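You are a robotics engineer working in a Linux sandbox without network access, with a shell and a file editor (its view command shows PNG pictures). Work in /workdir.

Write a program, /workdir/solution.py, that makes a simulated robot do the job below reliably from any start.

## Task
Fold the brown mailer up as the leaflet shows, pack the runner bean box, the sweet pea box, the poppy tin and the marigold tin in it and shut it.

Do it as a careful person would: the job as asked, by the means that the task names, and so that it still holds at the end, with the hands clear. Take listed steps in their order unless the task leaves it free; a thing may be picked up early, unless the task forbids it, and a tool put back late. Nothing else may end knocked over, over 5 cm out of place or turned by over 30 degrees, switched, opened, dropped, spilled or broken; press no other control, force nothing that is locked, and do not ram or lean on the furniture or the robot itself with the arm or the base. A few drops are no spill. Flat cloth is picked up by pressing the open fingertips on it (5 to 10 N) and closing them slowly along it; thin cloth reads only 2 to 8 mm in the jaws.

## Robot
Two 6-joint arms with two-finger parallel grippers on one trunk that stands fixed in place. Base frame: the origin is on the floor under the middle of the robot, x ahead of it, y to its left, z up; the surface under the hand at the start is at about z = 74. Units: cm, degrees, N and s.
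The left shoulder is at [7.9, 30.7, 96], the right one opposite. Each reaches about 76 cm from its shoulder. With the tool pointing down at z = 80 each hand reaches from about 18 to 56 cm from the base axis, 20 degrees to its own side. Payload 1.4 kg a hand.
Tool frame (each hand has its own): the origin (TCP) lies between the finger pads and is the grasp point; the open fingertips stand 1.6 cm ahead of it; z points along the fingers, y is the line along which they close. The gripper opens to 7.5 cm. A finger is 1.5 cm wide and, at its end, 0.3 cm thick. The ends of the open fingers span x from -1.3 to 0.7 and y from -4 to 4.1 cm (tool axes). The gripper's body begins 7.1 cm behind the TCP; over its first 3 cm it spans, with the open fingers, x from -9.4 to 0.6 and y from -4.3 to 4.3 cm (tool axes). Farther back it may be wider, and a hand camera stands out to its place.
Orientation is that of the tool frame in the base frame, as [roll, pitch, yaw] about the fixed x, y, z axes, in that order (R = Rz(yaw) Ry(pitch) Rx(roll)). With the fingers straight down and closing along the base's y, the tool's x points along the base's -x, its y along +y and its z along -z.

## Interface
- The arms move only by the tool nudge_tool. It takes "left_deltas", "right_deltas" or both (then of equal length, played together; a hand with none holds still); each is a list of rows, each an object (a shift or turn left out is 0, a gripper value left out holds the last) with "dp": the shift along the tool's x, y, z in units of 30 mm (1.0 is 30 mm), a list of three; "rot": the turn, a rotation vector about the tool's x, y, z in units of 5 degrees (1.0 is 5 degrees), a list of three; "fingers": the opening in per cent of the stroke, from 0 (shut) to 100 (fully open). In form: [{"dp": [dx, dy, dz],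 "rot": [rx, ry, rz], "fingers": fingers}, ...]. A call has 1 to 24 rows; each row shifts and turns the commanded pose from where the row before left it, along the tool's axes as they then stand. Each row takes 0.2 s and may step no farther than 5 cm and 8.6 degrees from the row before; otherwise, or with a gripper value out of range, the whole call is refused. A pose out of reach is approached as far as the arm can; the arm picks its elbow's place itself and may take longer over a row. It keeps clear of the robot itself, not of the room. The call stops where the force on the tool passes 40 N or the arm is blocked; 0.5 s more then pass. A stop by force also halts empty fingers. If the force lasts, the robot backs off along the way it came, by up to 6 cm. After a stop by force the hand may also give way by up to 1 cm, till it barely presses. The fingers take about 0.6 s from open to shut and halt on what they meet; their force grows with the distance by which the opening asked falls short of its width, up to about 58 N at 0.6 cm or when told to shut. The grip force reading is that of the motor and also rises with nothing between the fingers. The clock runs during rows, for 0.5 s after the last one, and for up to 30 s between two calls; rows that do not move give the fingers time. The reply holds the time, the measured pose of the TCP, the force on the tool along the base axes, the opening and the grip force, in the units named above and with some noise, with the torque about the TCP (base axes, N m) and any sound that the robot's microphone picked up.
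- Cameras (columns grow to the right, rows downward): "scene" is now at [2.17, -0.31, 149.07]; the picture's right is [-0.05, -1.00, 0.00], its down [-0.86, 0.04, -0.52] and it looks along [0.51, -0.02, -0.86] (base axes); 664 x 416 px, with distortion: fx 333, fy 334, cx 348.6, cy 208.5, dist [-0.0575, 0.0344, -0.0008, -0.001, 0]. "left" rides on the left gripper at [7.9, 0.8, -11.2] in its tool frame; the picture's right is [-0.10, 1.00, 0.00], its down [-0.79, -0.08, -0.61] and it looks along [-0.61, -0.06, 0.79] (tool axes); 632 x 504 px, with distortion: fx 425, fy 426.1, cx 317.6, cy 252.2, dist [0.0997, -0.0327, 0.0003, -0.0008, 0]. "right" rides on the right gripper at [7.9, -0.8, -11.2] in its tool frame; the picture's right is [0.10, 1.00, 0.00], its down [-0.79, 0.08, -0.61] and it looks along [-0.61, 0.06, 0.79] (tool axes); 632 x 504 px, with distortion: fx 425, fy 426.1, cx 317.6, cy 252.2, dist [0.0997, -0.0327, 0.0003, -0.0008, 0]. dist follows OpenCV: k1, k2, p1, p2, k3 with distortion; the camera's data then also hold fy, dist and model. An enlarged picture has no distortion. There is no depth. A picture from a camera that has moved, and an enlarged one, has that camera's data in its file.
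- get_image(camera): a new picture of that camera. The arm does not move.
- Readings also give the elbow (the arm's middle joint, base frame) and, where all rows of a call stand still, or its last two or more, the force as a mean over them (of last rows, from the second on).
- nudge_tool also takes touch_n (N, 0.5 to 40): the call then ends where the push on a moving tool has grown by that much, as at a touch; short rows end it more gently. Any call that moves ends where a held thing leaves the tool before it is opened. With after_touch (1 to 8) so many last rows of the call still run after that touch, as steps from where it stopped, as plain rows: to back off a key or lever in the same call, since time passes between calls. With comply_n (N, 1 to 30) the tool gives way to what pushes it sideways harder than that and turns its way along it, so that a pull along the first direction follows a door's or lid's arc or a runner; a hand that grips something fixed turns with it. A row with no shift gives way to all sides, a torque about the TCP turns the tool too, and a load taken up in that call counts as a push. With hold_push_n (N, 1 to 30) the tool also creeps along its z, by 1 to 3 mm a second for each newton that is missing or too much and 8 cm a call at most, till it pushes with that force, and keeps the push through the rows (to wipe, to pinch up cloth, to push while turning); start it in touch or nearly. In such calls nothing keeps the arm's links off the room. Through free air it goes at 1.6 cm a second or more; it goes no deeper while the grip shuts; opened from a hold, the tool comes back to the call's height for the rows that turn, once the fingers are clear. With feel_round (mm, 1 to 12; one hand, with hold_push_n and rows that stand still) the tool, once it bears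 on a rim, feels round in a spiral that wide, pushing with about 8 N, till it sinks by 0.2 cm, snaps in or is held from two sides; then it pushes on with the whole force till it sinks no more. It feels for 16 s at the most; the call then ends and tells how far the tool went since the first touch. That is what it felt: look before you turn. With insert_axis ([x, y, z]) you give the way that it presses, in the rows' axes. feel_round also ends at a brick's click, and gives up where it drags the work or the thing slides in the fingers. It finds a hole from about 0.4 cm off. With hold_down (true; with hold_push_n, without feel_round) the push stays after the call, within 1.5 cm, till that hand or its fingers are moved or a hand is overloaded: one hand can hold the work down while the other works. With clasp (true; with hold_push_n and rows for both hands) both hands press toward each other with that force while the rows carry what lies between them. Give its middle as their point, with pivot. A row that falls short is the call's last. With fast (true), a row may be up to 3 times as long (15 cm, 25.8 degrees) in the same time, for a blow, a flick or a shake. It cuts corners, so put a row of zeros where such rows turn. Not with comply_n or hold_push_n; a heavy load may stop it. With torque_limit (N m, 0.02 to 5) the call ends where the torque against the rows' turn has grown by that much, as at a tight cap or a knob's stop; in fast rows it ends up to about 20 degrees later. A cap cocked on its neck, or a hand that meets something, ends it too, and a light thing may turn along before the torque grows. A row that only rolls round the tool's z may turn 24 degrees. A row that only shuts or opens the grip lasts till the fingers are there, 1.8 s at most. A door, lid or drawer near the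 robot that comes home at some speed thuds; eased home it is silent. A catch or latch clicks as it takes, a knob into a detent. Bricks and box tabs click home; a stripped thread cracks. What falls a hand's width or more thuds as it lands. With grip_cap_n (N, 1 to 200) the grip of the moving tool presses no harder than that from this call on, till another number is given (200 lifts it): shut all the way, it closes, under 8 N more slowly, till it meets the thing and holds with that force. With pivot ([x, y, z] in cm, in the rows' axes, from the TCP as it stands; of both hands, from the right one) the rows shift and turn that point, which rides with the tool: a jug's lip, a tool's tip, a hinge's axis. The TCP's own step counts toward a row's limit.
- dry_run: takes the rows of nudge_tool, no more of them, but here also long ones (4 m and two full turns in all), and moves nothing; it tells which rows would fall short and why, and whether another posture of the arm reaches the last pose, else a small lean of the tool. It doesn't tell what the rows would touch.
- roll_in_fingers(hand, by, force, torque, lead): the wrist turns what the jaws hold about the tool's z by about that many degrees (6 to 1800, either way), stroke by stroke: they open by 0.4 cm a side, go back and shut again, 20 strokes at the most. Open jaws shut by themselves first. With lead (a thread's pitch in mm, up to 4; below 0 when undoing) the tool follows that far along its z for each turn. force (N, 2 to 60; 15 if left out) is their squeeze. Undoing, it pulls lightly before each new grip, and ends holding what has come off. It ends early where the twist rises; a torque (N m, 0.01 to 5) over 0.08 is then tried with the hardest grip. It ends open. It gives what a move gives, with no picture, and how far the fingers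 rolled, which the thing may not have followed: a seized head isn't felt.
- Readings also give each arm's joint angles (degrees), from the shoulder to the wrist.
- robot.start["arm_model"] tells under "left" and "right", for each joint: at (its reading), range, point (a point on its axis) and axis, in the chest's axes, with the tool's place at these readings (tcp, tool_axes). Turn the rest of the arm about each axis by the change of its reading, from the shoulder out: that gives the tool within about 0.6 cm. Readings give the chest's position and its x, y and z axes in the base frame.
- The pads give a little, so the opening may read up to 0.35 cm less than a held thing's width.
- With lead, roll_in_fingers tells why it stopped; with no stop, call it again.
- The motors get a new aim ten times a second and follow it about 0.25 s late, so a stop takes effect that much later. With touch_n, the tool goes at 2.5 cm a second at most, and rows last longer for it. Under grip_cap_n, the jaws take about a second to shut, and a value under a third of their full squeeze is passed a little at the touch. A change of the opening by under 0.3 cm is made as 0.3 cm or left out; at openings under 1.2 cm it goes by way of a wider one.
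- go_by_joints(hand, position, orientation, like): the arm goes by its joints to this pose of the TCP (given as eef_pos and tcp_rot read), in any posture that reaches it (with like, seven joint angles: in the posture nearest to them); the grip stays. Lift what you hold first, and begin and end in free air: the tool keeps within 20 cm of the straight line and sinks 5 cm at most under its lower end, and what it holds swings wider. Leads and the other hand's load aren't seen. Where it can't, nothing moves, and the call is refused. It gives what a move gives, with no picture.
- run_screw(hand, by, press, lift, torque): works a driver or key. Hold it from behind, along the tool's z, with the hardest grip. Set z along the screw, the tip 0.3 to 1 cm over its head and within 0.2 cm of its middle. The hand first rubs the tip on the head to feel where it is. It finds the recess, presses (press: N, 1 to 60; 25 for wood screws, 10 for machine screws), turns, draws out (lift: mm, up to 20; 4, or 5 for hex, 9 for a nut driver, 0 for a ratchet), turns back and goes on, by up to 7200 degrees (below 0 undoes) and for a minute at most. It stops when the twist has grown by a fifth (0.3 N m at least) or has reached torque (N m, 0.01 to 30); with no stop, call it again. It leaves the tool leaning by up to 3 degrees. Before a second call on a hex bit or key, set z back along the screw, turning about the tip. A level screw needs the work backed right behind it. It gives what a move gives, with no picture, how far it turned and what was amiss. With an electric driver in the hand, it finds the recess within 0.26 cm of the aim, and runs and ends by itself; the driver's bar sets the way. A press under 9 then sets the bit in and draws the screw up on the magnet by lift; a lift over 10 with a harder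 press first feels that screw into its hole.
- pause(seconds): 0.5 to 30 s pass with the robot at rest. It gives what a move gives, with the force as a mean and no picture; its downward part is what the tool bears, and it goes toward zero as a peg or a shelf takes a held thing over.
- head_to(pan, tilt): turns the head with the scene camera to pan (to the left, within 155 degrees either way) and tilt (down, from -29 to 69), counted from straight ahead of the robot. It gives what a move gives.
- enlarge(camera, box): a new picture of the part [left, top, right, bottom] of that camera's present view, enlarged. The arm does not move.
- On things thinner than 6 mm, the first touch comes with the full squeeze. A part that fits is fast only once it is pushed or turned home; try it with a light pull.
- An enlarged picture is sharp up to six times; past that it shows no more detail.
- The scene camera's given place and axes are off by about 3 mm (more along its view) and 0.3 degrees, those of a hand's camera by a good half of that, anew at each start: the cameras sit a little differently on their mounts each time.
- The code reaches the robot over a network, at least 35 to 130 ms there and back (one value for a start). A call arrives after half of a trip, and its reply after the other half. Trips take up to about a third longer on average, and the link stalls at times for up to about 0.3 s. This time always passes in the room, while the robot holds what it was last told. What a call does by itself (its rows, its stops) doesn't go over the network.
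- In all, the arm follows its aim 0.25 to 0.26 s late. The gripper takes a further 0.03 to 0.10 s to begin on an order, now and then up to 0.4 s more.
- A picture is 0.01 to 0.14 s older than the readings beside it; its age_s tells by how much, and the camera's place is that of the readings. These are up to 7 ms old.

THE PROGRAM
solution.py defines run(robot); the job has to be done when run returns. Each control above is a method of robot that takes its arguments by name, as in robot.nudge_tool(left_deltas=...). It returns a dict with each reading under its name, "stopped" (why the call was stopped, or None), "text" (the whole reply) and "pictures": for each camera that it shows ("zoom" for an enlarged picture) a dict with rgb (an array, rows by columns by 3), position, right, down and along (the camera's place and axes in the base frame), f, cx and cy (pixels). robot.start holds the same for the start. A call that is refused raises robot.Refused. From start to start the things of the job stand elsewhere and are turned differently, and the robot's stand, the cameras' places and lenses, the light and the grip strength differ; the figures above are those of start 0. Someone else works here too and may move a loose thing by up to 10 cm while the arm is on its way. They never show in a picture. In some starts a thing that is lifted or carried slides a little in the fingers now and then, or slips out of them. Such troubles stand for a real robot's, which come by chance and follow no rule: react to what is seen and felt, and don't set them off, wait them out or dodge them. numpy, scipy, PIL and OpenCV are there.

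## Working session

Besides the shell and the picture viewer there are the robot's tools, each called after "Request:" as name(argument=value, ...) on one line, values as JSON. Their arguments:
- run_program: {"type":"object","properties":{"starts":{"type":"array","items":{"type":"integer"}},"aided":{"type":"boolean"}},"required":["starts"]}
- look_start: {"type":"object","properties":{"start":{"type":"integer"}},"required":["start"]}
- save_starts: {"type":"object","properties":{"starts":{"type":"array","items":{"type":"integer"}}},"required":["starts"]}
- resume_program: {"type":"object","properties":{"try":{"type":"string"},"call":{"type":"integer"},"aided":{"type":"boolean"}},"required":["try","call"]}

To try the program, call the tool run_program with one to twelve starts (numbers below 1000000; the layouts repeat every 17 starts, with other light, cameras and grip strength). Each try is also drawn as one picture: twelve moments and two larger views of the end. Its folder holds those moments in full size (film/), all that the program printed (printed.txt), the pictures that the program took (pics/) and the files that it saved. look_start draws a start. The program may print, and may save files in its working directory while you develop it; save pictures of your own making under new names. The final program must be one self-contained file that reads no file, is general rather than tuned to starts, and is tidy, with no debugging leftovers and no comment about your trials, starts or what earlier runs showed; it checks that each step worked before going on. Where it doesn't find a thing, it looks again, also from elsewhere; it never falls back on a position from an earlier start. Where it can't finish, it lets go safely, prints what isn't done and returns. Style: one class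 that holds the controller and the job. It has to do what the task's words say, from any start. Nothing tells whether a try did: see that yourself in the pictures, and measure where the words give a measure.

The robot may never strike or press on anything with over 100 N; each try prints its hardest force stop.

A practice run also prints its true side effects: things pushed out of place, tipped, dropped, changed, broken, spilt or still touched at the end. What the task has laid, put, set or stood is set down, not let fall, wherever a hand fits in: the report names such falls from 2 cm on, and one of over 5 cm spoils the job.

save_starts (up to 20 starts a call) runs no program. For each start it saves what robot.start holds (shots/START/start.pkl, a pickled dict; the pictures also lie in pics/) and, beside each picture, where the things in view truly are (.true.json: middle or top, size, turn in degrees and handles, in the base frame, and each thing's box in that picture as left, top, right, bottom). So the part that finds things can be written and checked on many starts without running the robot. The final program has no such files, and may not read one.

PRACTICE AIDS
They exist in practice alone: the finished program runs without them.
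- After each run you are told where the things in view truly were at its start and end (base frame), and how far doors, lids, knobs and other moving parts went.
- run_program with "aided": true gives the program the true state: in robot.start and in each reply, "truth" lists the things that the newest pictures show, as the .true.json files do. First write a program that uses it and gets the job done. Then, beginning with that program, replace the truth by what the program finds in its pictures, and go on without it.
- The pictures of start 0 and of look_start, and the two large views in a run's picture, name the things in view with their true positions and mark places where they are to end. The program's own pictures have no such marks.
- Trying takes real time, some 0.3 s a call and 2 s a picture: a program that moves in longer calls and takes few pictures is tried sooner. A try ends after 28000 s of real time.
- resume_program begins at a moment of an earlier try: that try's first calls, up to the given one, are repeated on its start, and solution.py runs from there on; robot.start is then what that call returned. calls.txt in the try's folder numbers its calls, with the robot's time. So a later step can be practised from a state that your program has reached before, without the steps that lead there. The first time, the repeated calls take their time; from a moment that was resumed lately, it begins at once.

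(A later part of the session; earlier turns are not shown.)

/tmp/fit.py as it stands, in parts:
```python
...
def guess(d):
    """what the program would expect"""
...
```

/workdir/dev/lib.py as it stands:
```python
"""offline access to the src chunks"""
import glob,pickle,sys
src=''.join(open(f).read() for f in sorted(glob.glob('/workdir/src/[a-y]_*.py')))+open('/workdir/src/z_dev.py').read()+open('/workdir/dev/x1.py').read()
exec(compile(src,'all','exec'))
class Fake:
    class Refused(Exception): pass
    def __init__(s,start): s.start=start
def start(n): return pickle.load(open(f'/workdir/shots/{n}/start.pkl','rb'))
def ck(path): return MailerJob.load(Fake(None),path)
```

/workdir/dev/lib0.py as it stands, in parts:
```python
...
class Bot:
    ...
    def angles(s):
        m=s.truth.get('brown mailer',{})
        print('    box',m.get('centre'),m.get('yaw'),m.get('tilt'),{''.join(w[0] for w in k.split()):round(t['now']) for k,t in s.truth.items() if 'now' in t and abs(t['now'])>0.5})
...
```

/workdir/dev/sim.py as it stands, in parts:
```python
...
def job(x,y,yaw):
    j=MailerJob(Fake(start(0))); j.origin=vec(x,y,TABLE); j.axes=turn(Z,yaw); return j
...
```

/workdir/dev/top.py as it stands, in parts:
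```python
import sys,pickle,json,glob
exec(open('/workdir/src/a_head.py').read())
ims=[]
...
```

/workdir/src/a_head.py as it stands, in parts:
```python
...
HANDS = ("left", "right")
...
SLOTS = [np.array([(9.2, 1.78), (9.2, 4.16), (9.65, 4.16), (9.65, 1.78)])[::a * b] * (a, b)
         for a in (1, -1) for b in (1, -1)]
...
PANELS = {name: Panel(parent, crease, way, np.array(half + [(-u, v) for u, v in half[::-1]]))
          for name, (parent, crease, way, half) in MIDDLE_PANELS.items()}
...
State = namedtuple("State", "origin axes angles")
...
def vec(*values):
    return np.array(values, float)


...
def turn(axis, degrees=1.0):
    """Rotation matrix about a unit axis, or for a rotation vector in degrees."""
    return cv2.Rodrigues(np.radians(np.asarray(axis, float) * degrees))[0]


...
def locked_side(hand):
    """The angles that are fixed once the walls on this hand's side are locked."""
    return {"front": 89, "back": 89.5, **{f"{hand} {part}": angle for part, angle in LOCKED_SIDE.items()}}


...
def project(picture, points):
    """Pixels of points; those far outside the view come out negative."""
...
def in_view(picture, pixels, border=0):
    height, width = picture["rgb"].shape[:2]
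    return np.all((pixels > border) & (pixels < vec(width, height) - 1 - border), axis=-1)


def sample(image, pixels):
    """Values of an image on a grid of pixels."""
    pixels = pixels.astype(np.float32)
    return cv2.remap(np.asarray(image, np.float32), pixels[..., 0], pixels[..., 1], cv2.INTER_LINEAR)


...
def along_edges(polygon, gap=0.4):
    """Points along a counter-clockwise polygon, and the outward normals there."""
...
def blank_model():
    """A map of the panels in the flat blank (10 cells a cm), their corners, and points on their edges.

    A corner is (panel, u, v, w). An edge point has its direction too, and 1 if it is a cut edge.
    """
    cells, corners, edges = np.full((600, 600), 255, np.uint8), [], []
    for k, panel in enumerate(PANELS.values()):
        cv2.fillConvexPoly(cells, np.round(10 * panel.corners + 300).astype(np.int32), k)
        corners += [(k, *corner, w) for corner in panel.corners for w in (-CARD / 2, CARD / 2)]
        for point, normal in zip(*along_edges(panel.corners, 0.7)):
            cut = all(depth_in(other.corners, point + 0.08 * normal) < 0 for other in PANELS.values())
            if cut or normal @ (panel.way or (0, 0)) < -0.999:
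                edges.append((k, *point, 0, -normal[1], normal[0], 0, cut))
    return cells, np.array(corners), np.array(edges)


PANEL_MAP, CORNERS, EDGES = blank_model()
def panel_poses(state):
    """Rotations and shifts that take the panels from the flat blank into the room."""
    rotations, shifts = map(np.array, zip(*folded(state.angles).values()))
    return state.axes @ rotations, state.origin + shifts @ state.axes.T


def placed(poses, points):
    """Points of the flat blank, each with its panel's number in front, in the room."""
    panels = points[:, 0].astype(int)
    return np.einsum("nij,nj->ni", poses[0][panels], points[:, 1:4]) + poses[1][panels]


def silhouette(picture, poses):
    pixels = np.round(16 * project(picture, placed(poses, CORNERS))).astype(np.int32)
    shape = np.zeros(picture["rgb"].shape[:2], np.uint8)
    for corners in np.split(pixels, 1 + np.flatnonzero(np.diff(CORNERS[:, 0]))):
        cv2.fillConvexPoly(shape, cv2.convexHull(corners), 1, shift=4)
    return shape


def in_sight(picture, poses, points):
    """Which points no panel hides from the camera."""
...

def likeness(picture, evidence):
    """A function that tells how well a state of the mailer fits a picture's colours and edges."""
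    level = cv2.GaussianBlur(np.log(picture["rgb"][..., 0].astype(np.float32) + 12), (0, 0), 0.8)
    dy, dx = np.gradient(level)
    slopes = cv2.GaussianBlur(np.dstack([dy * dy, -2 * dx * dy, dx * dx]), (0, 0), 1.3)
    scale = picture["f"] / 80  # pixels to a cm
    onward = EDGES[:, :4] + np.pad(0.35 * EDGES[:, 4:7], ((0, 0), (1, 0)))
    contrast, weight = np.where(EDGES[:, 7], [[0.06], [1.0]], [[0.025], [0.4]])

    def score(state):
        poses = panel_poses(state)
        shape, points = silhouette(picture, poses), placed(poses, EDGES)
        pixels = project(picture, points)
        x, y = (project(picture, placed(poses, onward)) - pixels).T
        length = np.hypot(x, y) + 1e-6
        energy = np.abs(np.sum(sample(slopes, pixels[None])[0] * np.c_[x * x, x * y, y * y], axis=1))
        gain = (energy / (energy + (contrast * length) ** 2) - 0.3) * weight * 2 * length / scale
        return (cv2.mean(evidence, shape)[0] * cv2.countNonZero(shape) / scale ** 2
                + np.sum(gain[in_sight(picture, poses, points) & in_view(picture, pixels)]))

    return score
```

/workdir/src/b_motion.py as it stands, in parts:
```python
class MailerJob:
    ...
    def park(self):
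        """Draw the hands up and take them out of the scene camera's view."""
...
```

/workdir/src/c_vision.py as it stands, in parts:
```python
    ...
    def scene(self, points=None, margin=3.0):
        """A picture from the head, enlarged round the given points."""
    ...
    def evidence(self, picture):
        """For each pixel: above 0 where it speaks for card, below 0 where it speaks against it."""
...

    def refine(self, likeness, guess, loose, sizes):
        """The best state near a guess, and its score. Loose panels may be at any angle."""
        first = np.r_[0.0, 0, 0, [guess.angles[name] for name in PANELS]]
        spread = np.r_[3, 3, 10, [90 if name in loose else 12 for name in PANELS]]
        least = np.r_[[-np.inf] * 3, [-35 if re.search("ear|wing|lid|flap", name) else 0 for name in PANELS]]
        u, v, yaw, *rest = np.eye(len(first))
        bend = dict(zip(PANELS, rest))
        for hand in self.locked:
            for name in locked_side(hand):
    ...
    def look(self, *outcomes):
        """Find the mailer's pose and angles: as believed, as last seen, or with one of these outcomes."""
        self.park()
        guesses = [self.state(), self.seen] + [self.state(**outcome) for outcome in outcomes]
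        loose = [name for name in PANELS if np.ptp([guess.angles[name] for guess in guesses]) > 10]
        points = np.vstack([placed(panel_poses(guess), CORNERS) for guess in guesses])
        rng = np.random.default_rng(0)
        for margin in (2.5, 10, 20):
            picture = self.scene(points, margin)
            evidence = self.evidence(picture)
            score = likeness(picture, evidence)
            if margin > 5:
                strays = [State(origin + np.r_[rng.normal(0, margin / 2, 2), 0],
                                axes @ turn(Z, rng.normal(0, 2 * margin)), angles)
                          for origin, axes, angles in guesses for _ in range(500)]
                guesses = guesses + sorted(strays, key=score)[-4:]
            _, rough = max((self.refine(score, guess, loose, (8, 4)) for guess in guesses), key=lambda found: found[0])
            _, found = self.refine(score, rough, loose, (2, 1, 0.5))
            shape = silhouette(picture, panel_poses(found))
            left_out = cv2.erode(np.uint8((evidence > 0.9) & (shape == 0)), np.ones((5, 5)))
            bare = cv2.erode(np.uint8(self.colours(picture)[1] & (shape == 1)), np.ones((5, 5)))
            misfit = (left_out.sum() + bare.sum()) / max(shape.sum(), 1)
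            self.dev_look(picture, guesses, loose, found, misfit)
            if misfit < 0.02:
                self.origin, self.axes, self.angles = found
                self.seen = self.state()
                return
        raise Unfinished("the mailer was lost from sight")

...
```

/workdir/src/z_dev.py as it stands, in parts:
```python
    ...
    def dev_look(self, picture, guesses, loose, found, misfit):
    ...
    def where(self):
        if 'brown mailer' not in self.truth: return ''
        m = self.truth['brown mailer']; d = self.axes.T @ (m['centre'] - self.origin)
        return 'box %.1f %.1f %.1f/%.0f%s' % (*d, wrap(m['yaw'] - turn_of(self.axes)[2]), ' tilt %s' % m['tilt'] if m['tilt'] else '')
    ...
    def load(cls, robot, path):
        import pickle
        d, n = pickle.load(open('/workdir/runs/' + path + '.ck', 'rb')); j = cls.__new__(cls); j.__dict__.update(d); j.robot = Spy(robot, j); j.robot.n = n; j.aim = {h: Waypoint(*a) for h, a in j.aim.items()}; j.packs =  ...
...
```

```bash
cd /workdir; cp -r src bak/src_078pre; time EO=0 OMP_NUM_THREADS=1 python3 dev/evtrack.py '074*' '077*' | tail -70; cat dev/sim.py | head -40
```

```text
074/19/01 [ 0.1 -0.4] -1 front 94/84
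074/19/06 [-0.4  0.2] 0 ri 120/100 rfe 79/90
074/24/06 [-0.1  0.5] 0 ri 71/101 rt 104/78
074/24/07 [-0.   0.3] 1 ri 0/91 rt 12/88
074/24/19 [0.1 0.2] 1 flap 44/61
074/26/07 [0.2 0.4] 0 rt 92/80
074/26/08 [0.3 0.4] 1 lt 96/80
074/28/01 [-0.  -0.8] -2 
074/28/08 [-0.1  0.2] 0 ri 124/100
074/30/04 [0.4 0. ] 0 lw 10/0
074/30/07 [0.4 0.1] 0 lt 92/80 lbe 102/90
074/30/15 [ 0.4 -0. ] 1 flap 45/32
074/30/20 [0.4 0.2] 1 lid 95/53 flap 100/-0
077/17/01 [-0.  -0.8] 3 front 100/88 lfe -0/-11
077/17/02 [-0.7  0.2] 0 flap -35/0 lo 10/0 lt 22/-0
077/17/06 [-0.1 -0.5] 0 rfe 0/103
077/17/07 [-0.2 -0.4] 0 rfe 2/103
077/17/08 [-0.2 -0.4] -1 rfe 0/103
077/17/09 [-0.1 -0.3] 0 rfe 0/103
077/20/06 [-0.1 -0.2] 0 rt 94/82 rfe 100/90
077/20/07 [-0.1 -0.1] -1 lt 99/83 lfe 79/90
077/21/08 [ 0.  -0.1] 0 lt 106/82
077/22/01 [-0.2  0.4] 1 lid -16/1
077/22/08 [-0.3 -0.1] 0 lt 94/83 lbe 104/90 lfe 79/90
077/23/01 [0.2 0.3] 0 rw 40/1
077/23/06 [ 0.2 -0.1] 0 rt 94/82
077/23/07 [ 0.3 -0.2] 0 lfe 80/90 lt 6/70
077/23/08 [ 0.2 -0.1] 0 lfe 80/90 lt 116/83
077/23/16 [ 0.3 -0. ] 0 rw 84/96
077/25/01 [ 0.4 -0.3] 0 rfe -0/-11
077/25/06 [ 0.  -0.3] 0 rt 11/82 rfe 100/90 ri 0/97 rbe 99/90
077/25/07 [ 0.1 -0.3] 0 lfe 74/90
179 bad 32 mean 1.929054054054054 t 1.4858283836748347
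"""offline clearance checker"""
exec(open('/workdir/dev/lib.py').read())
from scipy.spatial import cKDTree, ConvexHull
def finger_pts(g):
    P=[]
    for z in np.arange(1.6,-7.1,-.4):
        x0=np.interp(-z,[-1.6,1,4,5,8],[-.8,-3,-6,-8.8,-8.8]); t=np.interp(-z,[-1.6,1,3,5,8],[.27,.85,1.5,2.4,2.4])
        for x in np.linspace(x0,.6,int((.6-x0)/.5)+2):
            for y in (0,t):
                P+= [(x,g/2+y,z),(x,-g/2-y,z)]
    return np.array(P)
def boxpts(lo,hi,d=.7):
    A=[np.linspace(a,b,int((b-a)/d)+2) for a,b in zip(lo,hi)]; G=np.stack(np.meshgrid(*A),-1).reshape(-1,3)
    return G[np.any((G==lo)|(G==hi),axis=1)]
BODY=np.vstack([boxpts(vec(-9.4,-4.3,-9.5),vec(.6,4.3,-7.1)),[(-4.4+2.9*cos(a),2.9*sin(a),z) for a in range(0,360,20) for z in np.arange(-17,-9,.8)],boxpts(vec(-9,-1.6,-11.5),vec(-7,1.6,-9))])
CAM=np.vstack([boxpts(vec(7.1,-2,-13.9),vec(10.3,2,-10.7)),boxpts(vec(-1.5,-.6,-13),vec(7.5,.6,-12))])
def capsule(a,b,r):
    d=unit(b-a); e=unit(np.cross(d,vec(.3,.5,.8))); f=np.cross(d,e)
    return np.array([a+(b-a)*t+r*(e*cos(k)+f*sin(k)) for t in np.linspace(0,1,int(np.linalg.norm(b-a)/1.5)+2) for k in range(0,360,30)])
def hand_parts(j,h,w,g,guess=None):
    tcp=w[0]-w[1]@TIP; q,m=j.inverse(h,tcp,w[1],guess); _,_,pts,ax=j.forward(h,q)
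    W=tcp+w[1]@vec(-4.4,0,-16.6); a5=unit(pts[4]-W)
    parts={'finger':tcp+finger_pts(g)@w[1].T,'body':tcp+BODY@w[1].T,'cam':tcp+CAM@w[1].T,
      'wrist':np.vstack([capsule(W+a5*3,W+a5*9,3.3),capsule(pts[3],W,3.3)]),'fore':capsule(pts[2],pts[3],4)}
    return parts,q,m
def panel_dist(j,angles,P):
    out={}; L=(P-j.origin)@j.axes
    for n,(R,t) in folded(angles).items():
        p=(L-t)@R; C=PANELS[n].corners; a=C; b=np.roll(C,-1,0); e=b-a
        rel=p[:,None,:2]-a; s=np.clip((rel*e).sum(-1)/(e*e).sum(-1),0,1); d=np.linalg.norm(rel-s[...,None]*e,axis=-1).min(1)
        ins=(e[:,0]*rel[...,1]-e[:,1]*rel[...,0]>=0).all(1); d[ins]=0
        dist=np.hypot(d,p[:,2]).min()-.14
        near=ins&(np.abs(p[:,2])<3)
        if dist<.2 and near.any() and p[near,2].min()<0<p[near,2].max(): dist=-min(-p[near,2].min(),p[near,2].max())-.14
        out[n]=dist
    return out
def short(n): return ''.join(w[0] for w in n.split()) if ' ' in n else n
def check(j,ways,angles,tag='',lim=1.0,quiet=False):
    """ways: {hand:(tip,R,gap)}"""
    msg=[]; allp={}
real	2m16.875s
user	4m23.568s
sys	0m1.964s
```

```bash
cd /workdir; python3 - <<'E'
import re
p='src/a_head.py'; s=open(p).read()
s=s.replace('''                edges.append((k, *point, 0, -normal[1], normal[0], 0, cut))
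    return cells''','''                edges.append((k, *point, 0, -normal[1], normal[0], 0, cut))
    edges += [(0, *point, 0, -normal[1], normal[0], 0, 1) for slot in SLOTS for point, normal in zip(*along_edges(slot, 0.55))]
    return cells''')
old=s[s.index('        pixels = project(picture, points)\n        x, y = (project(picture, placed(poses, onward))'):]
new='''        pixels = project(picture, points)
        seen = in_sight(picture, poses, points) & in_view(picture, pixels)
        edges = 0
        if seen.any():
            pixels, ways = pixels[seen], (project(picture, placed(poses, onward)) - pixels)[seen]
            length = np.linalg.norm(ways, axis=1) + 1e-6
            x, y = ways.T / length
            energy = np.abs(np.sum(sample(slopes, pixels[None])[0] * np.c_[x * x, x * y, y * y], axis=1))
            size = 2 * length / scale * weight[seen]
            edges = size / crowding(pixels / scale, x, y, size, weight[seen]) @ (energy / (energy + contrast[seen] ** 2) - 0.3)
        return cv2.mean(evidence, shape)[0] * cv2.countNonZero(shape) / scale ** 2 + edges

    return score


'''
print(repr(old[-120:]))
s=s.replace(old,new)
s=s.replace('def likeness(picture','''def crowding(places, x, y, size, weight):
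    """How many edges lie on one another at each edge point of a picture; they share their credit."""
    i, j = KDTree(places).query_pairs(0.75, output_type="ndarray").T
    i, j = np.r_[i, j], np.r_[j, i]
    dx, dy = (places[i] - places[j]).T
    near = (np.maximum(1 - np.abs(dx * x[i] + dy * y[i]) / 0.7, 0)
            * np.maximum(1 - np.abs(dx * y[i] - dy * x[i]) / EO.get('w',0.4), 0))
    return np.maximum((size + np.bincount(i, near * size[j], len(size))) / (0.7 * weight), 1)


def likeness(picture''')
open(p,'w').write(s)
E
tail -5 bak/src_078pre/a_head.py; cat dev/lib.py
time EO='{}' OMP_NUM_THREADS=1 python3 dev/evtrack.py '074*' '077*' | tail -70
```

```text
'e ** 2\n                + np.sum(gain[in_sight(picture, poses, points) & in_view(picture, pixels)]))\n\n    return score\n\n\n'
                + np.sum(gain[in_sight(picture, poses, points) & in_view(picture, pixels)]))

    return score


"""offline access to the src chunks"""
import glob,pickle,sys
src=''.join(open(f).read() for f in sorted(glob.glob('/workdir/src/[a-y]_*.py')))+open('/workdir/src/z_dev.py').read()+open('/workdir/dev/x1.py').read()
exec(compile(src,'all','exec'))
class Fake:
    class Refused(Exception): pass
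    def __init__(s,start): s.start=start
def start(n): return pickle.load(open(f'/workdir/shots/{n}/start.pkl','rb'))
def ck(path): return MailerJob.load(Fake(None),path)
074/19/01 [ 0.1 -0.3] -1 front 106/84
074/19/06 [-0.4  0.2] 0 rfe 78/90
074/24/06 [-0.   0.5] 0 rt 102/78
074/24/07 [-0.   0.2] 1 ri 108/91 rt 69/88
074/26/07 [0.2 0.3] 0 rt 11/80 ri 0/99
074/26/08 [0.3 0.4] 0 lt 96/80
074/30/07 [0.4 0. ] 1 lt 2/80 li 9/100
074/30/15 [ 0.4 -0. ] 1 flap 42/32
074/30/19 [0.5 0.1] 1 flap 42/-0
077/17/02 [-0.1  0.2] -1 flap -16/0 lbe 4/-8 lt 18/-0
077/17/07 [-0.2 -0.4] 0 rfe -0/103
077/17/08 [-0.2 -0.4] -1 rfe -0/103
077/17/09 [-0.2 -0.4] -1 rfe -0/103
077/20/07 [-0.1 -0.1] -1 lt 107/83 lfe 78/90
077/21/08 [ 0.1 -0.1] 0 li 112/98
077/22/01 [-0.1  0.4] 1 lid -26/1 flap 12/1
077/22/08 [-0.3 -0.1] 0 lfe 80/90
077/23/06 [ 0.2 -0.1] 0 rfe 79/90
077/23/07 [ 0.3 -0.2] 0 lfe 99/90 lt 6/70
077/23/08 [0.2 0. ] 0 lfe 81/90 lt 114/83
077/25/01 [ 0.3 -0.3] 0 rfe 2/-11
077/25/02 [ 0.1 -0.2] 0 lfe 0/-11
077/25/06 [ 0.  -0.3] 0 rt 4/82 rfe 99/90 ri 6/97
179 bad 23 mean 1.7318480642804968 t 2.004840262109341
real	3m2.194s
user	5m55.605s
sys	0m2.008s
```

```bash
cd /workdir; cat > /tmp/t1.py <<'E'
exec(open('/workdir/dev/sim.py').read()); EO={}
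d=pickle.load(open('/workdir/runs/077_start17/view07.pkl','rb'))
j=job(40,0,-90); j.top,j.leaflet,j.locked=d['top'],d['leaflet'],d['locked']
pic=d['pic']; ev=j.evidence(pic); sc=likeness(pic,ev); F=State(*d['found']); m=d['truth']
T=State(vec(*m['centre'][:2],74),turn(Z,m['yaw']),{**F.angles,**d['angles']})
print(d['angles'],m)
print('found',sc(F),'truth',sc(T)); 
r=j.refine(sc,T,[],(2,1,.5)); print(r[0],F.axes.T@(r[1].origin-T.origin),{k:round(a) for k,a in r[1].angles.items()})
for S in (F,T,r[1]): print([round(sc(S._replace(angles={**S.angles,'right front ear':a}))-sc(S),1) for a in range(-20,130,6)])
ims=[]
for S in (F,T,r[1]):
    im=cv2.resize(pic['rgb'],None,fx=2,fy=2); P=panel_poses(S); pts=placed(P,EDGES); px=project(pic,pts); v=in_sight(pic,P,pts)
    for p,c in zip(px[v],EDGES[v,7]): cv2.circle(im,tuple((2*p+.5).astype(int)),2,(0,0,255) if c else (255,0,0),-1)
    h,w=im.shape[:2]; ims.append(im[int(h*.4):,int(w*.6):])
print(pic['rgb'].shape)
cv2.imwrite('/workdir/pics/a.png',np.hstack(ims)[:,:,::-1])
E
python3 /tmp/t1.py
```

```text
{'right wing': 0.1, 'left outer': 0.3, 'right back ear': -7.8, 'left top': -0.1, 'left inner': -0.1, 'right inner': 0.0, 'right top': 0.2, 'right outer': 0.1, 'right front ear': 103.4, 'left front ear': -11.2} {'name': 'brown mailer', 'centre': [40.4, -1.9, 74.1], 'size': [20.1, 11.3, 0.3], 'yaw': -90.0, 'tilt': 0, 'foot_top_z': [74.0, 74.3], 'when': 190}
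found 916.8215883159413 truth 854.3671573395776
931.6017618009084 [-0.05 -0.2   0.  ] {'floor': 0, 'front': 70, 'back': 79, 'lid': 1, 'flap': 2, 'left front ear': -10, 'left back ear': -6, 'left wing': 4, 'left outer': 1, 'left top': 0, 'left inner': 0, 'right front ear': 106, 'right back ear': -7, 'right wing': 3, 'right outer': 0, 'right top': 1, 'right inner': 0}
[np.float64(-5.4), np.float64(-4.5), np.float64(-3.2), np.float64(-1.4), np.float64(0.5), np.float64(-1.4), np.float64(-2.1), np.float64(-2.5), np.float64(-2.7), np.float64(-2.7), np.float64(-2.7), np.float64(-2.7), np.float64(-2.6), np.float64(-2.5), np.float64(-2.4), np.float64(-2.2), np.float64(-1.7), np.float64(-1.5), np.float64(-1.5), np.float64(-0.4), np.float64(0.3), np.float64(1.8), np.float64(-0.3), np.float64(-1.4), np.float64(-1.7)]
[np.float64(-3.9), np.float64(-2.4), np.float64(-0.7), np.float64(-0.9), np.float64(-2.8), np.float64(-2.7), np.float64(-2.8), np.float64(-3.0), np.float64(-3.2), np.float64(-3.2), np.float64(-3.1), np.float64(-2.9), np.float64(-2.8), np.float64(-2.8), np.float64(-2.6), np.float64(-2.4), np.float64(-2.0), np.float64(-1.9), np.float64(-1.7), np.float64(-0.9), np.float64(-0.1), np.float64(1.5), np.float64(0.9), np.float64(-0.2), np.float64(-1.0)]
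[np.float64(-8.2), np.float64(-6.6), np.float64(-4.4), np.float64(-3.6), np.float64(-4.7), np.float64(-4.9), np.float64(-4.6), np.float64(-4.5), np.float64(-4.5), np.float64(-4.6), np.float64(-4.7), np.float64(-4.9), np.float64(-5.0), np.float64(-5.0), np.float64(-4.7), np.float64(-4.5), np.float64(-4.1), np.float64(-4.0), np.float64(-3.7), np.float64(-3.1), np.float64(-3.0), np.float64(-0.1), np.float64(-1.9), np.float64(-3.0), np.float64(-3.9)]
(415, 664, 3)
```

View /workdir/pics/a.png

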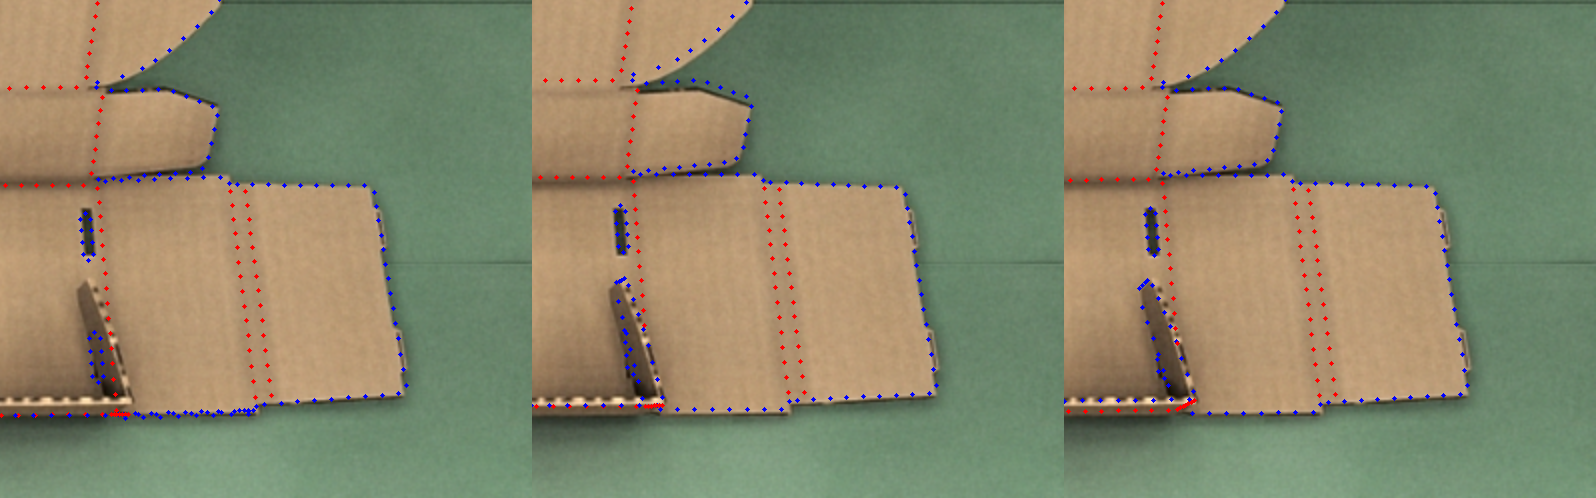

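```bash
cd /workdir; python3 - <<'E'
p='src/c_vision.py'; s=open(p).read()
a=s.index('    def refine(self'); b=s.index('            shape = silhouette(picture, panel_poses(found))')
new='''    def refine(self, likeness, guess, expected, sizes):
        """The best state near a guess, and its score. A panel whose expected angles differ may be at any."""
        loose = np.ptp(expected, axis=0) > 10
        least = np.r_[[-np.inf] * 3, [-35 if re.search("ear|wing|lid|flap", name) else 0 for name in PANELS]]
        u, v, yaw, *rest = np.eye(len(least))
        bend = dict(zip(PANELS, rest))
        for hand in self.locked:
            for name in locked_side(hand):
                bend[name] *= 0
        bend["floor"] *= guess.angles["floor"] > 0
        ways = [0.1 * u, 0.1 * v, 0.4 * yaw, 0.4 * yaw + 0.1 * u, *bend.values(), bend["floor"] + bend["back"],
                bend["back"] - 1.5 * bend["lid"], bend["lid"] - 3 * bend["flap"],
                0.1 * v - 0.5 * bend["back"] + bend["front"],
                *(bend[hand + " outer"] - 2 * bend[hand + " top"] for hand in HANDS)]

        def state(x):
            return State(guess.origin + guess.axes[:, :2] @ x[:2], guess.axes @ turn(Z, x[2]),
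                         dict(zip(PANELS, x[3:])))

        def rated(x):
            x = np.maximum(x, least)
            doubt = np.hypot(3, np.abs(x[3:] - expected).min(0) / EO.get('s',3)) - 3
            return likeness(state(x)) - np.where(loose, np.minimum(doubt, EO.get('c',3.5)), doubt).sum(), x

        def along(way, steps):
            tried = [rated(best[1] + step * way) for step in steps if way.any()]
            return max([best] + tried, key=lambda found: found[0])

        best = rated(np.r_[0.0, 0, 0, [guess.angles[name] for name in PANELS]])
        for size in sizes:
            for _ in range(5):
                before = best
                for way in ways:
                    best = along(way, (-size, size))
                if best is before:
                    break
                best = along(best[1] - before[1], (0.5, 1, 2))
            for way, free in zip(rest, loose) if size in (8, 2, 1) else ():
                best = along(way, np.arange(-28 + size, 125, 4) - best[1] @ way if free else (-6, -4, 4, 6))
        return best[0], state(best[1])

    def look(self, *outcomes):
        """Find the mailer's pose and angles: as believed, as last seen, or with one of these outcomes."""
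        self.park()
        guesses = [self.state(), self.seen] + [self.state(**outcome) for outcome in outcomes]
        expected = np.array([[guess.angles[name] for name in PANELS] for guess in guesses])
        points = np.vstack([placed(panel_poses(guess), CORNERS) for guess in guesses])
        rng = np.random.default_rng(0)
        for margin in (2.5, 10, 20):
            picture = self.scene(points, margin)
            evidence = self.evidence(picture)
            score = likeness(picture, evidence)
            if margin > 5:
                strays = [State(origin + np.r_[rng.normal(0, margin / 2, 2), 0],
                                axes @ turn(Z, rng.normal(0, 2 * margin)), angles)
                          for origin, axes, angles in guesses for _ in range(500)]
                guesses = guesses + sorted(strays, key=score)[-4:]
            fits = guesses
            for sizes, keep in (((8, 4), 2), ((2, 1, 0.5), 1)):
                rated = sorted((self.refine(score, fit, expected, sizes) for fit in fits), key=lambda fit: -fit[0])
                fits = [fit for _, fit in rated[:keep]]
            found = fits[0]
'''
s=s[:a]+new+s[b:]
s=s.replace('self.dev_look(picture, guesses, loose, found, misfit)','self.dev_look(picture, guesses, None, found, misfit)')
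open(p,'w').write(s)
E
time EO='{}' OMP_NUM_THREADS=1 python3 dev/evtrack.py '074*' '077*' | tail -70
```

```text
074/24/07 [-0.1  0.2] 0 rt 78/88
074/26/04 [0.2 0.3] 0 rfe -3/32
074/26/07 [0.2 0.4] 0 rt 11/80 ri 0/99
074/28/08 [-0.1  0.2] 0 rfe 101/90
074/30/01 [-0.2  0.7] 0 
074/30/07 [0.4 0. ] 0 lbe 102/90
074/30/15 [ 0.4 -0. ] 1 flap 42/32
074/30/19 [0.5 0.1] 1 flap 20/-0
074/30/20 [0.4 0.1] 1 lid 84/53 flap 107/-0
077/17/02 [-0.6  0.2] 0 flap -16/0 lbe 2/-8 lt 20/-0
077/20/06 [-0.1 -0.2] 0 rt 3/82 rfe 99/90
077/21/04 [ 0.1 -0.2] 0 rfe 93/39
077/22/04 [-0.3 -0. ] 0 rfe 93/39
077/22/08 [-0.3 -0.1] 0 lbe 100/90 lfe 103/90
077/23/06 [ 0.2 -0. ] 0 rfe 99/90
077/23/07 [ 0.2 -0.1] 0 lfe 102/90 lt 3/70
077/23/08 [0.2 0. ] 0 lfe 80/90
077/25/06 [ 0.  -0.3] 1 rt 16/82 rfe 99/90 ri 0/97
179 bad 18 mean 1.5865230094959826 t 3.1045188610780174
real	4m43.920s
user	9m9.810s
sys	0m1.589s
```

```bash
cd /workdir; cat > /tmp/t1.py <<'E'
exec(open('/workdir/dev/sim.py').read()); EO={}
ims=[]
for f in ('077_start21/view04','077_start22/view04','074_start26/view04','077_start21/view05'):
    d=pickle.load(open('/workdir/runs/%s.pkl'%f,'rb'))
    j=job(40,0,-90); j.top,j.leaflet,j.locked=d['top'],d['leaflet'],d['locked']
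    pic=d['pic']; ev=j.evidence(pic); sc=likeness(pic,ev); F=State(*d['found']); m=d['truth']
    T=State(vec(*m['centre'][:2],74),turn(Z,m['yaw']),{**F.angles,**d['angles']})
    S=j.refine(sc,T,np.array([[T.angles[k] for k in PANELS]]),(2,1,.5))[1]
    print(round(d['angles']['right front ear']),' '.join('%d:%.0f'%(a,sc(S._replace(angles={**S.angles,'right front ear':a}))-sc(S)) for a in range(-12,120,4)))
    im=cv2.resize(pic['rgb'],None,fx=2,fy=2); P=panel_poses(S); pts=placed(P,EDGES); px=project(pic,pts); v=in_sight(pic,P,pts)
    for p,c in zip(px[v],EDGES[v,7]): cv2.circle(im,tuple((2*p+.5).astype(int)),1,(0,0,255) if c else (255,0,0),-1)
    h,w=im.shape[:2]; ims.append(im[-450:,int(w*.62):int(w*.62)+400])
cv2.imwrite('/workdir/pics/a.png',np.hstack(ims)[:,:,::-1])
E
python3 /tmp/t1.py; grep -H ' ear {' runs/07[47]_start*/log.txt | cut -c6-190 | grep 'front ear' | grep -v start17
```

```text
39 -12:-7 -8:-5 -4:-3 0:-2 4:-3 8:-3 12:-3 16:-3 20:-2 24:-2 28:-1 32:-1 36:-0 40:-0 44:-1 48:-2 52:-2 56:-2 60:-2 64:-2 68:-2 72:-2 76:-2 80:-2 84:-3 88:-2 92:-2 96:-3 100:-3 104:-4 108:-4 112:-4 116:-4
39 -12:-6 -8:-4 -4:-2 0:-2 4:-3 8:-3 12:-3 16:-3 20:-2 24:-2 28:-1 32:-1 36:-0 40:-0 44:-1 48:-1 52:-1 56:-2 60:-2 64:-2 68:-2 72:-2 76:-2 80:-2 84:-2 88:-2 92:-2 96:-3 100:-3 104:-4 108:-4 112:-4 116:-4
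32 -12:-4 -8:-3 -4:-1 0:0 4:0 8:-1 12:-1 16:-1 20:-1 24:-0 28:0 32:-0 36:-1 40:-1 44:-1 48:-0 52:-1 56:-0 60:-1 64:-1 68:-1 72:-2 76:-2 80:-2 84:-2 88:-2 92:-2 96:-2 100:-3 104:-3 108:-2 112:-3 116:-3
074_start19/log.txt:[339/156] right front ear {rfe:162 rbe:96 fw:74 bw:70 lbe:-8} r(6.6 -4.1 2.8) F(1 -0 1) box 0.3 -0.1 0.1/1
074_start19/log.txt:[405/170] left front ear {rfe:97 rbe:96 fw:78 bw:67 lfe:164 lbe:96} l(-6.5 -4.2 3.2) F(-1 -0 1) box 0.4 -0.1 0.1/0
074_start24/log.txt:[360/177] right front ear {rbe:93 rfe:161 bw:70 fw:72} r(6.8 -3.9 2.6) F(1 1 1) box -0.0 -0.2 0.1/1
074_start24/log.txt:[426/191] left front ear {rbe:93 rfe:96 bw:66 fw:78 lfe:163 lbe:96} l(-6.5 -4.2 3.1) F(-1 -3 1) box 0.0 -0.2 0.1/0
074_start26/log.txt:[349/165] right front ear {rbe:94 lfe:-8 fw:93 rfe:58 lbe:-9 bw:70} r(10.1 -5.5 3.7) F(19 -3 18) box -0.3 -0.0 0.1/1
074_start26/log.txt:[390/175] right front ear {rbe:94 lfe:-8 fw:72 rfe:168 lbe:-9 bw:70} r(6.5 -4.7 3.1) F(0 -1 0) box -0.2 -0.3 0.1/0
074_start26/log.txt:[456/189] left front ear {rbe:94 lfe:168 fw:79 rfe:100 lbe:98 bw:68} l(-6.5 -4.3 3.1) F(-1 1 -0) box -0.3 -0.2 0.1/-1
074_start28/log.txt:[386/182] right front ear {rbe:-8 rfe:90 bw:79 lbe:-8 fw:92} r(9.7 -4.3 2.3) F(13 -4 9) box 0.0 0.2 0.1/1
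074_start28/log.txt:[453/197] right front ear {rbe:-8 rfe:160 bw:77 lbe:-8 fw:75} r(6.5 -3.9 2.9) F(1 -2 1) box 0.1 -0.0 0.1/0
074_start28/log.txt:[558/221] left front ear {rbe:93 rfe:96 bw:66 lbe:96 fw:82 lfe:168} l(-6.6 -4.1 3.0) F(-1 0 2) box 0.2 0.1 0.1/-0
074_start30/log.txt:[326/147] right front ear {rbe:90 bw:69 fw:72 lbe:-10 rfe:162} r(6.3 -3.9 2.9) F(1 -1 1) box -0.6 0.2 0.1/1
074_start30/log.txt:[394/162] left front ear {rbe:90 bw:68 lfe:164 fw:74 lbe:96 rfe:97} l(-6.7 -4.3 3.3) F(-1 2 -0) box -0.3 0.2 0.1/-1
077_start20/log.txt:[364/172] right front ear {lfe:-10 bw:68 fw:78 rbe:93 rfe:162} r(6.3 -3.7 2.6) F(0 4 -0) box -0.0 0.4 0.1/1
077_start20/log.txt:[428/186] left front ear {lfe:170 lbe:94 bw:68 fw:79 rbe:93 rfe:97} l(-6.5 -3.9 3.1) F(-1 1 2) box 0.0 0.5 0.1/-2
077_start21/log.txt:[315/148] right front ear {rfe:68 rbe:94 fw:92 lbe:-8 bw:70} r(9.5 -5.8 2.6) F(13 -2 8) box -0.3 0.5 0.1/1
077_start21/log.txt:[353/157] right front ear {rfe:157 rbe:94 fw:76 lbe:-8 bw:70} r(6.3 -3.8 2.8) F(1 0 1) box -0.1 0.2 0.1/-0
077_start21/log.txt:[419/172] left front ear {lfe:165 rfe:94 rbe:94 fw:81 lbe:96 bw:68} l(-6.6 -4.0 3.0) F(-1 3 -1) box -0.1 0.2 0.1/-0
077_start22/log.txt:[321/150] right front ear {fw:93 lbe:-8 rfe:68 bw:72 rbe:91} r(9.6 -5.4 1.9) F(11 -2 5) box 0.3 0.5 0.1/2
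077_start22/log.txt:[360/159] right front ear {fw:75 lbe:-8 rfe:158 bw:72 rbe:91} r(6.3 -4.0 2.9) F(1 1 0) box 0.4 0.1 0.1/-0
077_start22/log.txt:[426/174] left front ear {fw:80 lbe:97 rfe:95 lfe:166 bw:70 rbe:90} l(-6.5 -4.1 2.9) F(1 1 -0) box 0.4 0.2 0.1/-0
077_start23/log.txt:[335/151] right front ear {fw:75 rfe:162 lbe:-10 bw:70 rbe:95} r(6.4 -3.9 2.5) F(1 -0 1) box -0.2 0.3 0.1/1
077_start23/log.txt:[401/165] left front ear {lfe:167 fw:80 rfe:97 lbe:95 bw:69 rbe:95} l(-6.5 -4.1 3.1) F(-1 1 0) box -0.2 0.2 0.1/-0
077_start25/log.txt:[312/136] right front ear {rfe:161 lfe:-11 rbe:95 fw:77 lbe:-7 bw:68} r(6.5 -3.8 2.7) F(-1 -1 -1) box -0.1 0.4 0.1/0
077_start25/log.txt:[379/150] left front ear {rfe:96 lfe:170 rbe:95 fw:82 lbe:96 bw:69} l(-6.3 -4.1 3.0) F(0 2 0) box -0.0 0.5 0.1/-0Traceback (most recent call last):
  File "/tmp/t1.py", line 9, in <module>
    print(round(d['angles']['right front ear']),' '.join('%d:%.0f'%(a,sc(S._replace(angles={**S.angles,'right front ear':a}))-sc(S)) for a in range(-12,120,4)))
                ~~~~~~~~~~~^^^^^^^^^^^^^^^^^^^
KeyError: 'right front ear'
```

View /workdir/pics/a.png

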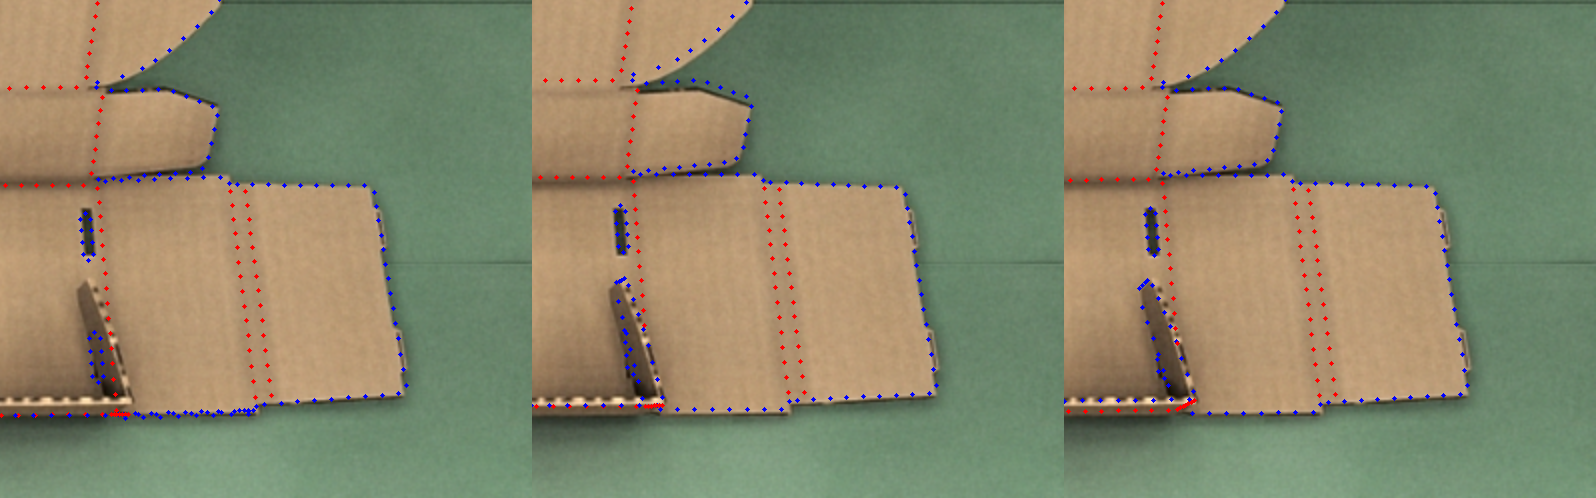

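```bash
cd /workdir; sed -n '/CHECKPOINT side1/,/CHECKPOINT side2/p;/CHECKPOINT crease/,$p' runs/077_start23/log.txt | cut -c1-200; grep -A16 'call 227' runs/077_start23/stops.txt | cut -c1-260 | grep -v 'angles\|elbow\|moment\|rot'; sed -n '/CHECKPOINT crease/,$p' runs/077_start22/log.txt | cut -c1-200
```

```text
[509/212] CHECKPOINT side1 077_start23 call 212
[528/218] lift 8 lag -0.20 {lfe:100 lwt:15 liw:36} l(-18.4 -0.1 4.8) F(-6 2 4) box -0.2 0.1 0.1/-0
[533/220] ramp {lfe:100 lwt:2 liw:14} l(-23.8 0.1 0.8) F(-0 -1 2) box -0.2 0.1 0.1/-0
[539/222] up {lfe:100 low:91 lwt:13 liw:28 lbe:95} l(-11.7 -0.4 7.0) F(-3 -1 -1) box -0.2 0.1 0.1/-0
[541/223] over {lfe:92 low:88 lwt:95 liw:33 lbe:92} l(-10.0 -0.5 3.3) F(-0 -0 3) box -0.2 0.1 0.1/-0
[542/224] gap 4.6 gap 4.60 grip 1 o88.4 t98.4 i36.1 f88 b88 (-7.9 -0.4 2.8) Fz 0 
[544/225] gap 3.2 gap 3.24 grip 2 o90.4 t99.2 i54.4 f88 b88 (-8.5 -0.4 1.5) Fz 4 
[544/226] gap 2.3 gap 2.34 grip 19 o90.4 t85.9 i77.1 f88 b88 (-8.9 -0.4 1.5) Fz 7 
[545/227] !! ['stopped in row 2 (right hand): the force on the tool passed its limit at 40 N (the readings are from after the']
[545/227] INTERRUPTED a move was cut short
[555/232] LOOK7 40.7 -1.6/-90 front:89 back:90 lfe:80 lbe:82 lo:90 lt:116 li:80 mis 0.000 | err 0.3 -0.1/0 lfe:90 lt:70
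[563/234]   pressed 12 gap 0.00 grip 46 o89.8 t69.9 i108.6 f87 b87 (-9.8 -0.1 6.0) Fz 17 
[564/235]   pressed 22 gap 0.00 grip 46 o89.8 t70.1 i108.4 f87 b87 (-10.1 -0.6 5.5) Fz 23 
[580/240] gap 4.6 gap 4.64 grip 1 o89.9 t69.4 i108.9 f88 b88 (-7.7 -0.4 2.7) Fz 1 
[581/241] gap 3.2 gap 2.96 grip 1 o88.5 t72.9 i86.5 f88 b88 (-8.7 -0.6 1.0) Fz 2 
[582/242] gap 2.3 gap 2.22 grip 1 o88.9 t76.4 i91.0 f88 b88 (-9.1 -0.6 0.6) Fz 3 
[586/245] pinched gap 0.94 grip 7 o90.3 t70.8 i109.3 f88 b88 (-9.6 -0.6 0.7) Fz -6 
[591/249] pinched gap 0.94 grip 8 o90.3 t70.9 i109.2 f88 b87 (-9.6 -0.5 1.4) Fz -0 
[592/250]   down 9 gap 0.94 grip 8 o90.2 t72.5 i107.6 f88 b88 (-9.6 -0.6 1.3) Fz 8 
[593/251]   down 14 gap 0.94 grip 8 o90.2 t79.7 i100.6 f89 b89 (-9.6 -0.8 0.8) Fz 10 CLICKCLICK
[605/256]   pressed 12 gap 0.00 grip 46 o90.3 t80.7 i98.5 f89 b89 (-9.5 -0.3 5.9) Fz 15 CLICKCLICK
[607/257]   pressed 22 gap 0.00 grip 46 o90.2 t82.7 i97.7 f89 b89 (-9.8 -0.8 5.4) Fz 24 CLICKCLICK
[613/260] LOOK8 40.7 -1.5/-90 front:89 back:90 lfe:80 lbe:82 lo:90 lt:116 li:80 mis 0.000 | err 0.2 -0.1/0 lfe:90 lt:83
[613/260] CHECKPOINT side2 077_start23 call 260
[914/375] CHECKPOINT crease 077_start23 call 375
[920/376] ready {llw:97 rlw:97 tf:52} l(1.1 6.9 20.6) F(4 5 2) r(1.0 6.6 3.1) F(-1 1 -0) box -0.2 -0.0 0.1/-1
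[922/377] lid 10 62 {l:10 rlw:97 tf:66} l(1.2 3.6 19.1) F(1 2 4) r(1.0 6.6 3.1) F(1 1 -0) box -0.2 -0.0 0.1/-1
[923/378] lid 30 72 {llw:97 l:31 rlw:97 tf:76} l(1.1 -0.1 16.2) F(2 1 4) r(1.0 6.6 3.1) F(-0 2 -1) box -0.2 -0.0 0.1/-1
[924/379] lid 44 80 {llw:97 l:49 rlw:97 tf:78} l(0.9 -2.1 13.1) F(1 -1 4) r(1.0 6.6 3.1) F(-0 1 -1) box -0.2 -0.0 0.1/-1
[925/380] lid 50 90 {llw:97 l:56 rlw:97 tf:84} l(0.8 -3.0 11.4) F(0 -3 5) r(0.9 6.7 3.4) F(-1 5 -1) box -0.2 0.2 0.1/-1
[927/381] lid 55 114 {llw:96 l:50 rlw:97 tf:122} l(1.0 -1.0 11.4) F(-2 -6 4) r(0.9 6.9 3.4) F(0 3 0) box 0.0 0.5 0.1/0
[928/382] lid 69 112 {llw:96 l:34 rlw:97 tf:134} l(1.6 0.6 10.6) F(1 -2 2) r(0.9 6.7 3.4) F(0 2 -0) box 0.1 0.3 0.1/1
[930/383] taken {llw:96 l:68 rlw:96 tf:84} l(1.5 -4.5 7.6) F(3 5 2) r(0.9 6.7 3.7) F(-1 6 -2) box -0.1 -1.3 0.1/1
[932/384] pressed {llw:96 l:86 rlw:96 tf:55} l(1.0 -5.1 5.5) F(-0 -1 19) box -0.1 -1.3 0.1/1
[947/389] LOOK16 42.1 0.3/-97 front:89 back:90 lid:54 flap:53 lw:98 rw:98 mis 0.000 | err 0.3 -0.1/-0 
[954/390] ready {llw:96 l:53 rlw:96 tf:71} l(1.4 -4.0 13.7) F(1 1 2) r(0.8 6.7 3.2) F(-1 2 -0) box -0.3 -0.0 0.1/0
[955/391] lid 50 90 {llw:96 l:58 rlw:96 tf:89} l(1.1 -3.1 11.1) F(1 -1 2) r(0.7 6.5 3.3) F(-0 4 -2) box -0.3 -0.0 0.1/0
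[957/392] lid 55 114 {llw:96 l:57 rlw:96 tf:129} l(1.1 -0.9 11.2) F(-0 -6 2) r(0.7 6.7 3.4) F(-0 4 -1) box -0.3 -0.0 0.5/0 tilt 4
[958/393] lid 69 112 {llw:96 l:54 rlw:96 tf:140} l(1.3 -0.2 9.8) F(2 -2 2) r(0.7 6.6 3.4) F(0 3 0) box -0.3 -0.0 0.4/0 tilt 2
[960/394] taken {llw:96 l:81 rlw:96 tf:97} l(0.6 -5.7 6.8) F(1 3 0) r(1.0 6.5 3.2) F(0 -0 -0) box -0.7 -1.5 0.1/-1
[962/395] pressed {llw:96 l:92 rlw:96 tf:88} l(0.4 -6.0 5.2) F(1 -3 20) box -0.7 -1.5 0.1/-1
[977/400] LOOK17 40.6 1.0/-98 front:89 back:90 lid:95 flap:111 lw:98 rw:98 mis 0.000 | err 0.2 -0.1/0 
[977/400] CHECKPOINT shut 077_start23 call 400
call 227
time: 545.4
left_eef_pos: [39.69, 7.97, 77.23]
left_ft_force: [-1.7, 3.0, 0.4]
left_finger_gap: 0.9
left_gripper_force: 22.8
right_eef_pos: [39.12, -0.79, 76.28]
right_ft_force: [1.9, 1.7, -0.7]
right_finger_gap: 0.0
right_gripper_force: 0.0
[884/366] CHECKPOINT crease 077_start22 call 366
[891/368] ready {llw:99 tf:52 rlw:98} l(1.3 6.7 20.8) F(1 1 -0) r(1.1 6.7 3.1) F(-1 7 -2) box 0.3 -0.1 0.1/-1
[892/369] lid 10 62 {l:10 tf:66 rlw:98} l(1.4 3.2 19.1) F(3 4 4) r(1.1 6.7 3.1) F(-0 -1 1) box 0.3 -0.1 0.1/-1
[894/370] lid 30 72 {llw:99 l:29 tf:77 rlw:98} l(1.3 -0.2 16.3) F(-2 -1 3) r(1.1 6.7 3.1) F(0 1 0) box 0.3 -0.1 0.1/-1
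[895/371] lid 44 80 {llw:99 l:47 tf:78 rlw:98} l(1.2 -2.3 13.5) F(3 0 4) r(1.1 6.7 3.1) F(-0 -0 -0) box 0.3 -0.1 0.1/-1
[897/372] lid 50 90 {llw:99 l:52 tf:87 rlw:98} l(1.1 -3.1 11.9) F(0 -3 4) r(0.9 6.5 3.2) F(-1 3 -1) box 0.4 0.0 0.1/-1
[898/373] lid 55 114 {llw:99 l:55 tf:116 rlw:98} l(1.1 -1.5 11.5) F(-2 -9 6) r(0.8 6.7 3.3) F(-1 5 -1) box 0.4 0.0 0.4/-1 tilt 3
[899/374] lid 69 112 {llw:99 l:68 tf:116 rlw:98} l(1.4 -2.2 8.9) F(-1 -7 4) r(0.9 6.9 3.3) F(-1 4 -0) box 0.6 0.4 0.1/0
[901/375] taken {llw:99 l:75 tf:101 rlw:98} l(1.4 -5.1 7.5) F(3 4 1) r(1.1 6.6 3.2) F(1 -6 1) box 0.5 -0.2 0.1/0
[904/376] pressed {llw:99 l:91 tf:88 rlw:98} l(0.8 -5.5 5.2) F(1 1 17) box 0.5 -0.2 0.1/0
[918/381] LOOK17 41.1 3.8/-85 front:89 back:90 lid:95 flap:112 lw:101 rw:98 mis 0.000 | err -0.3 -0.2/0 
[918/381] CHECKPOINT shut 077_start22 call 381
```

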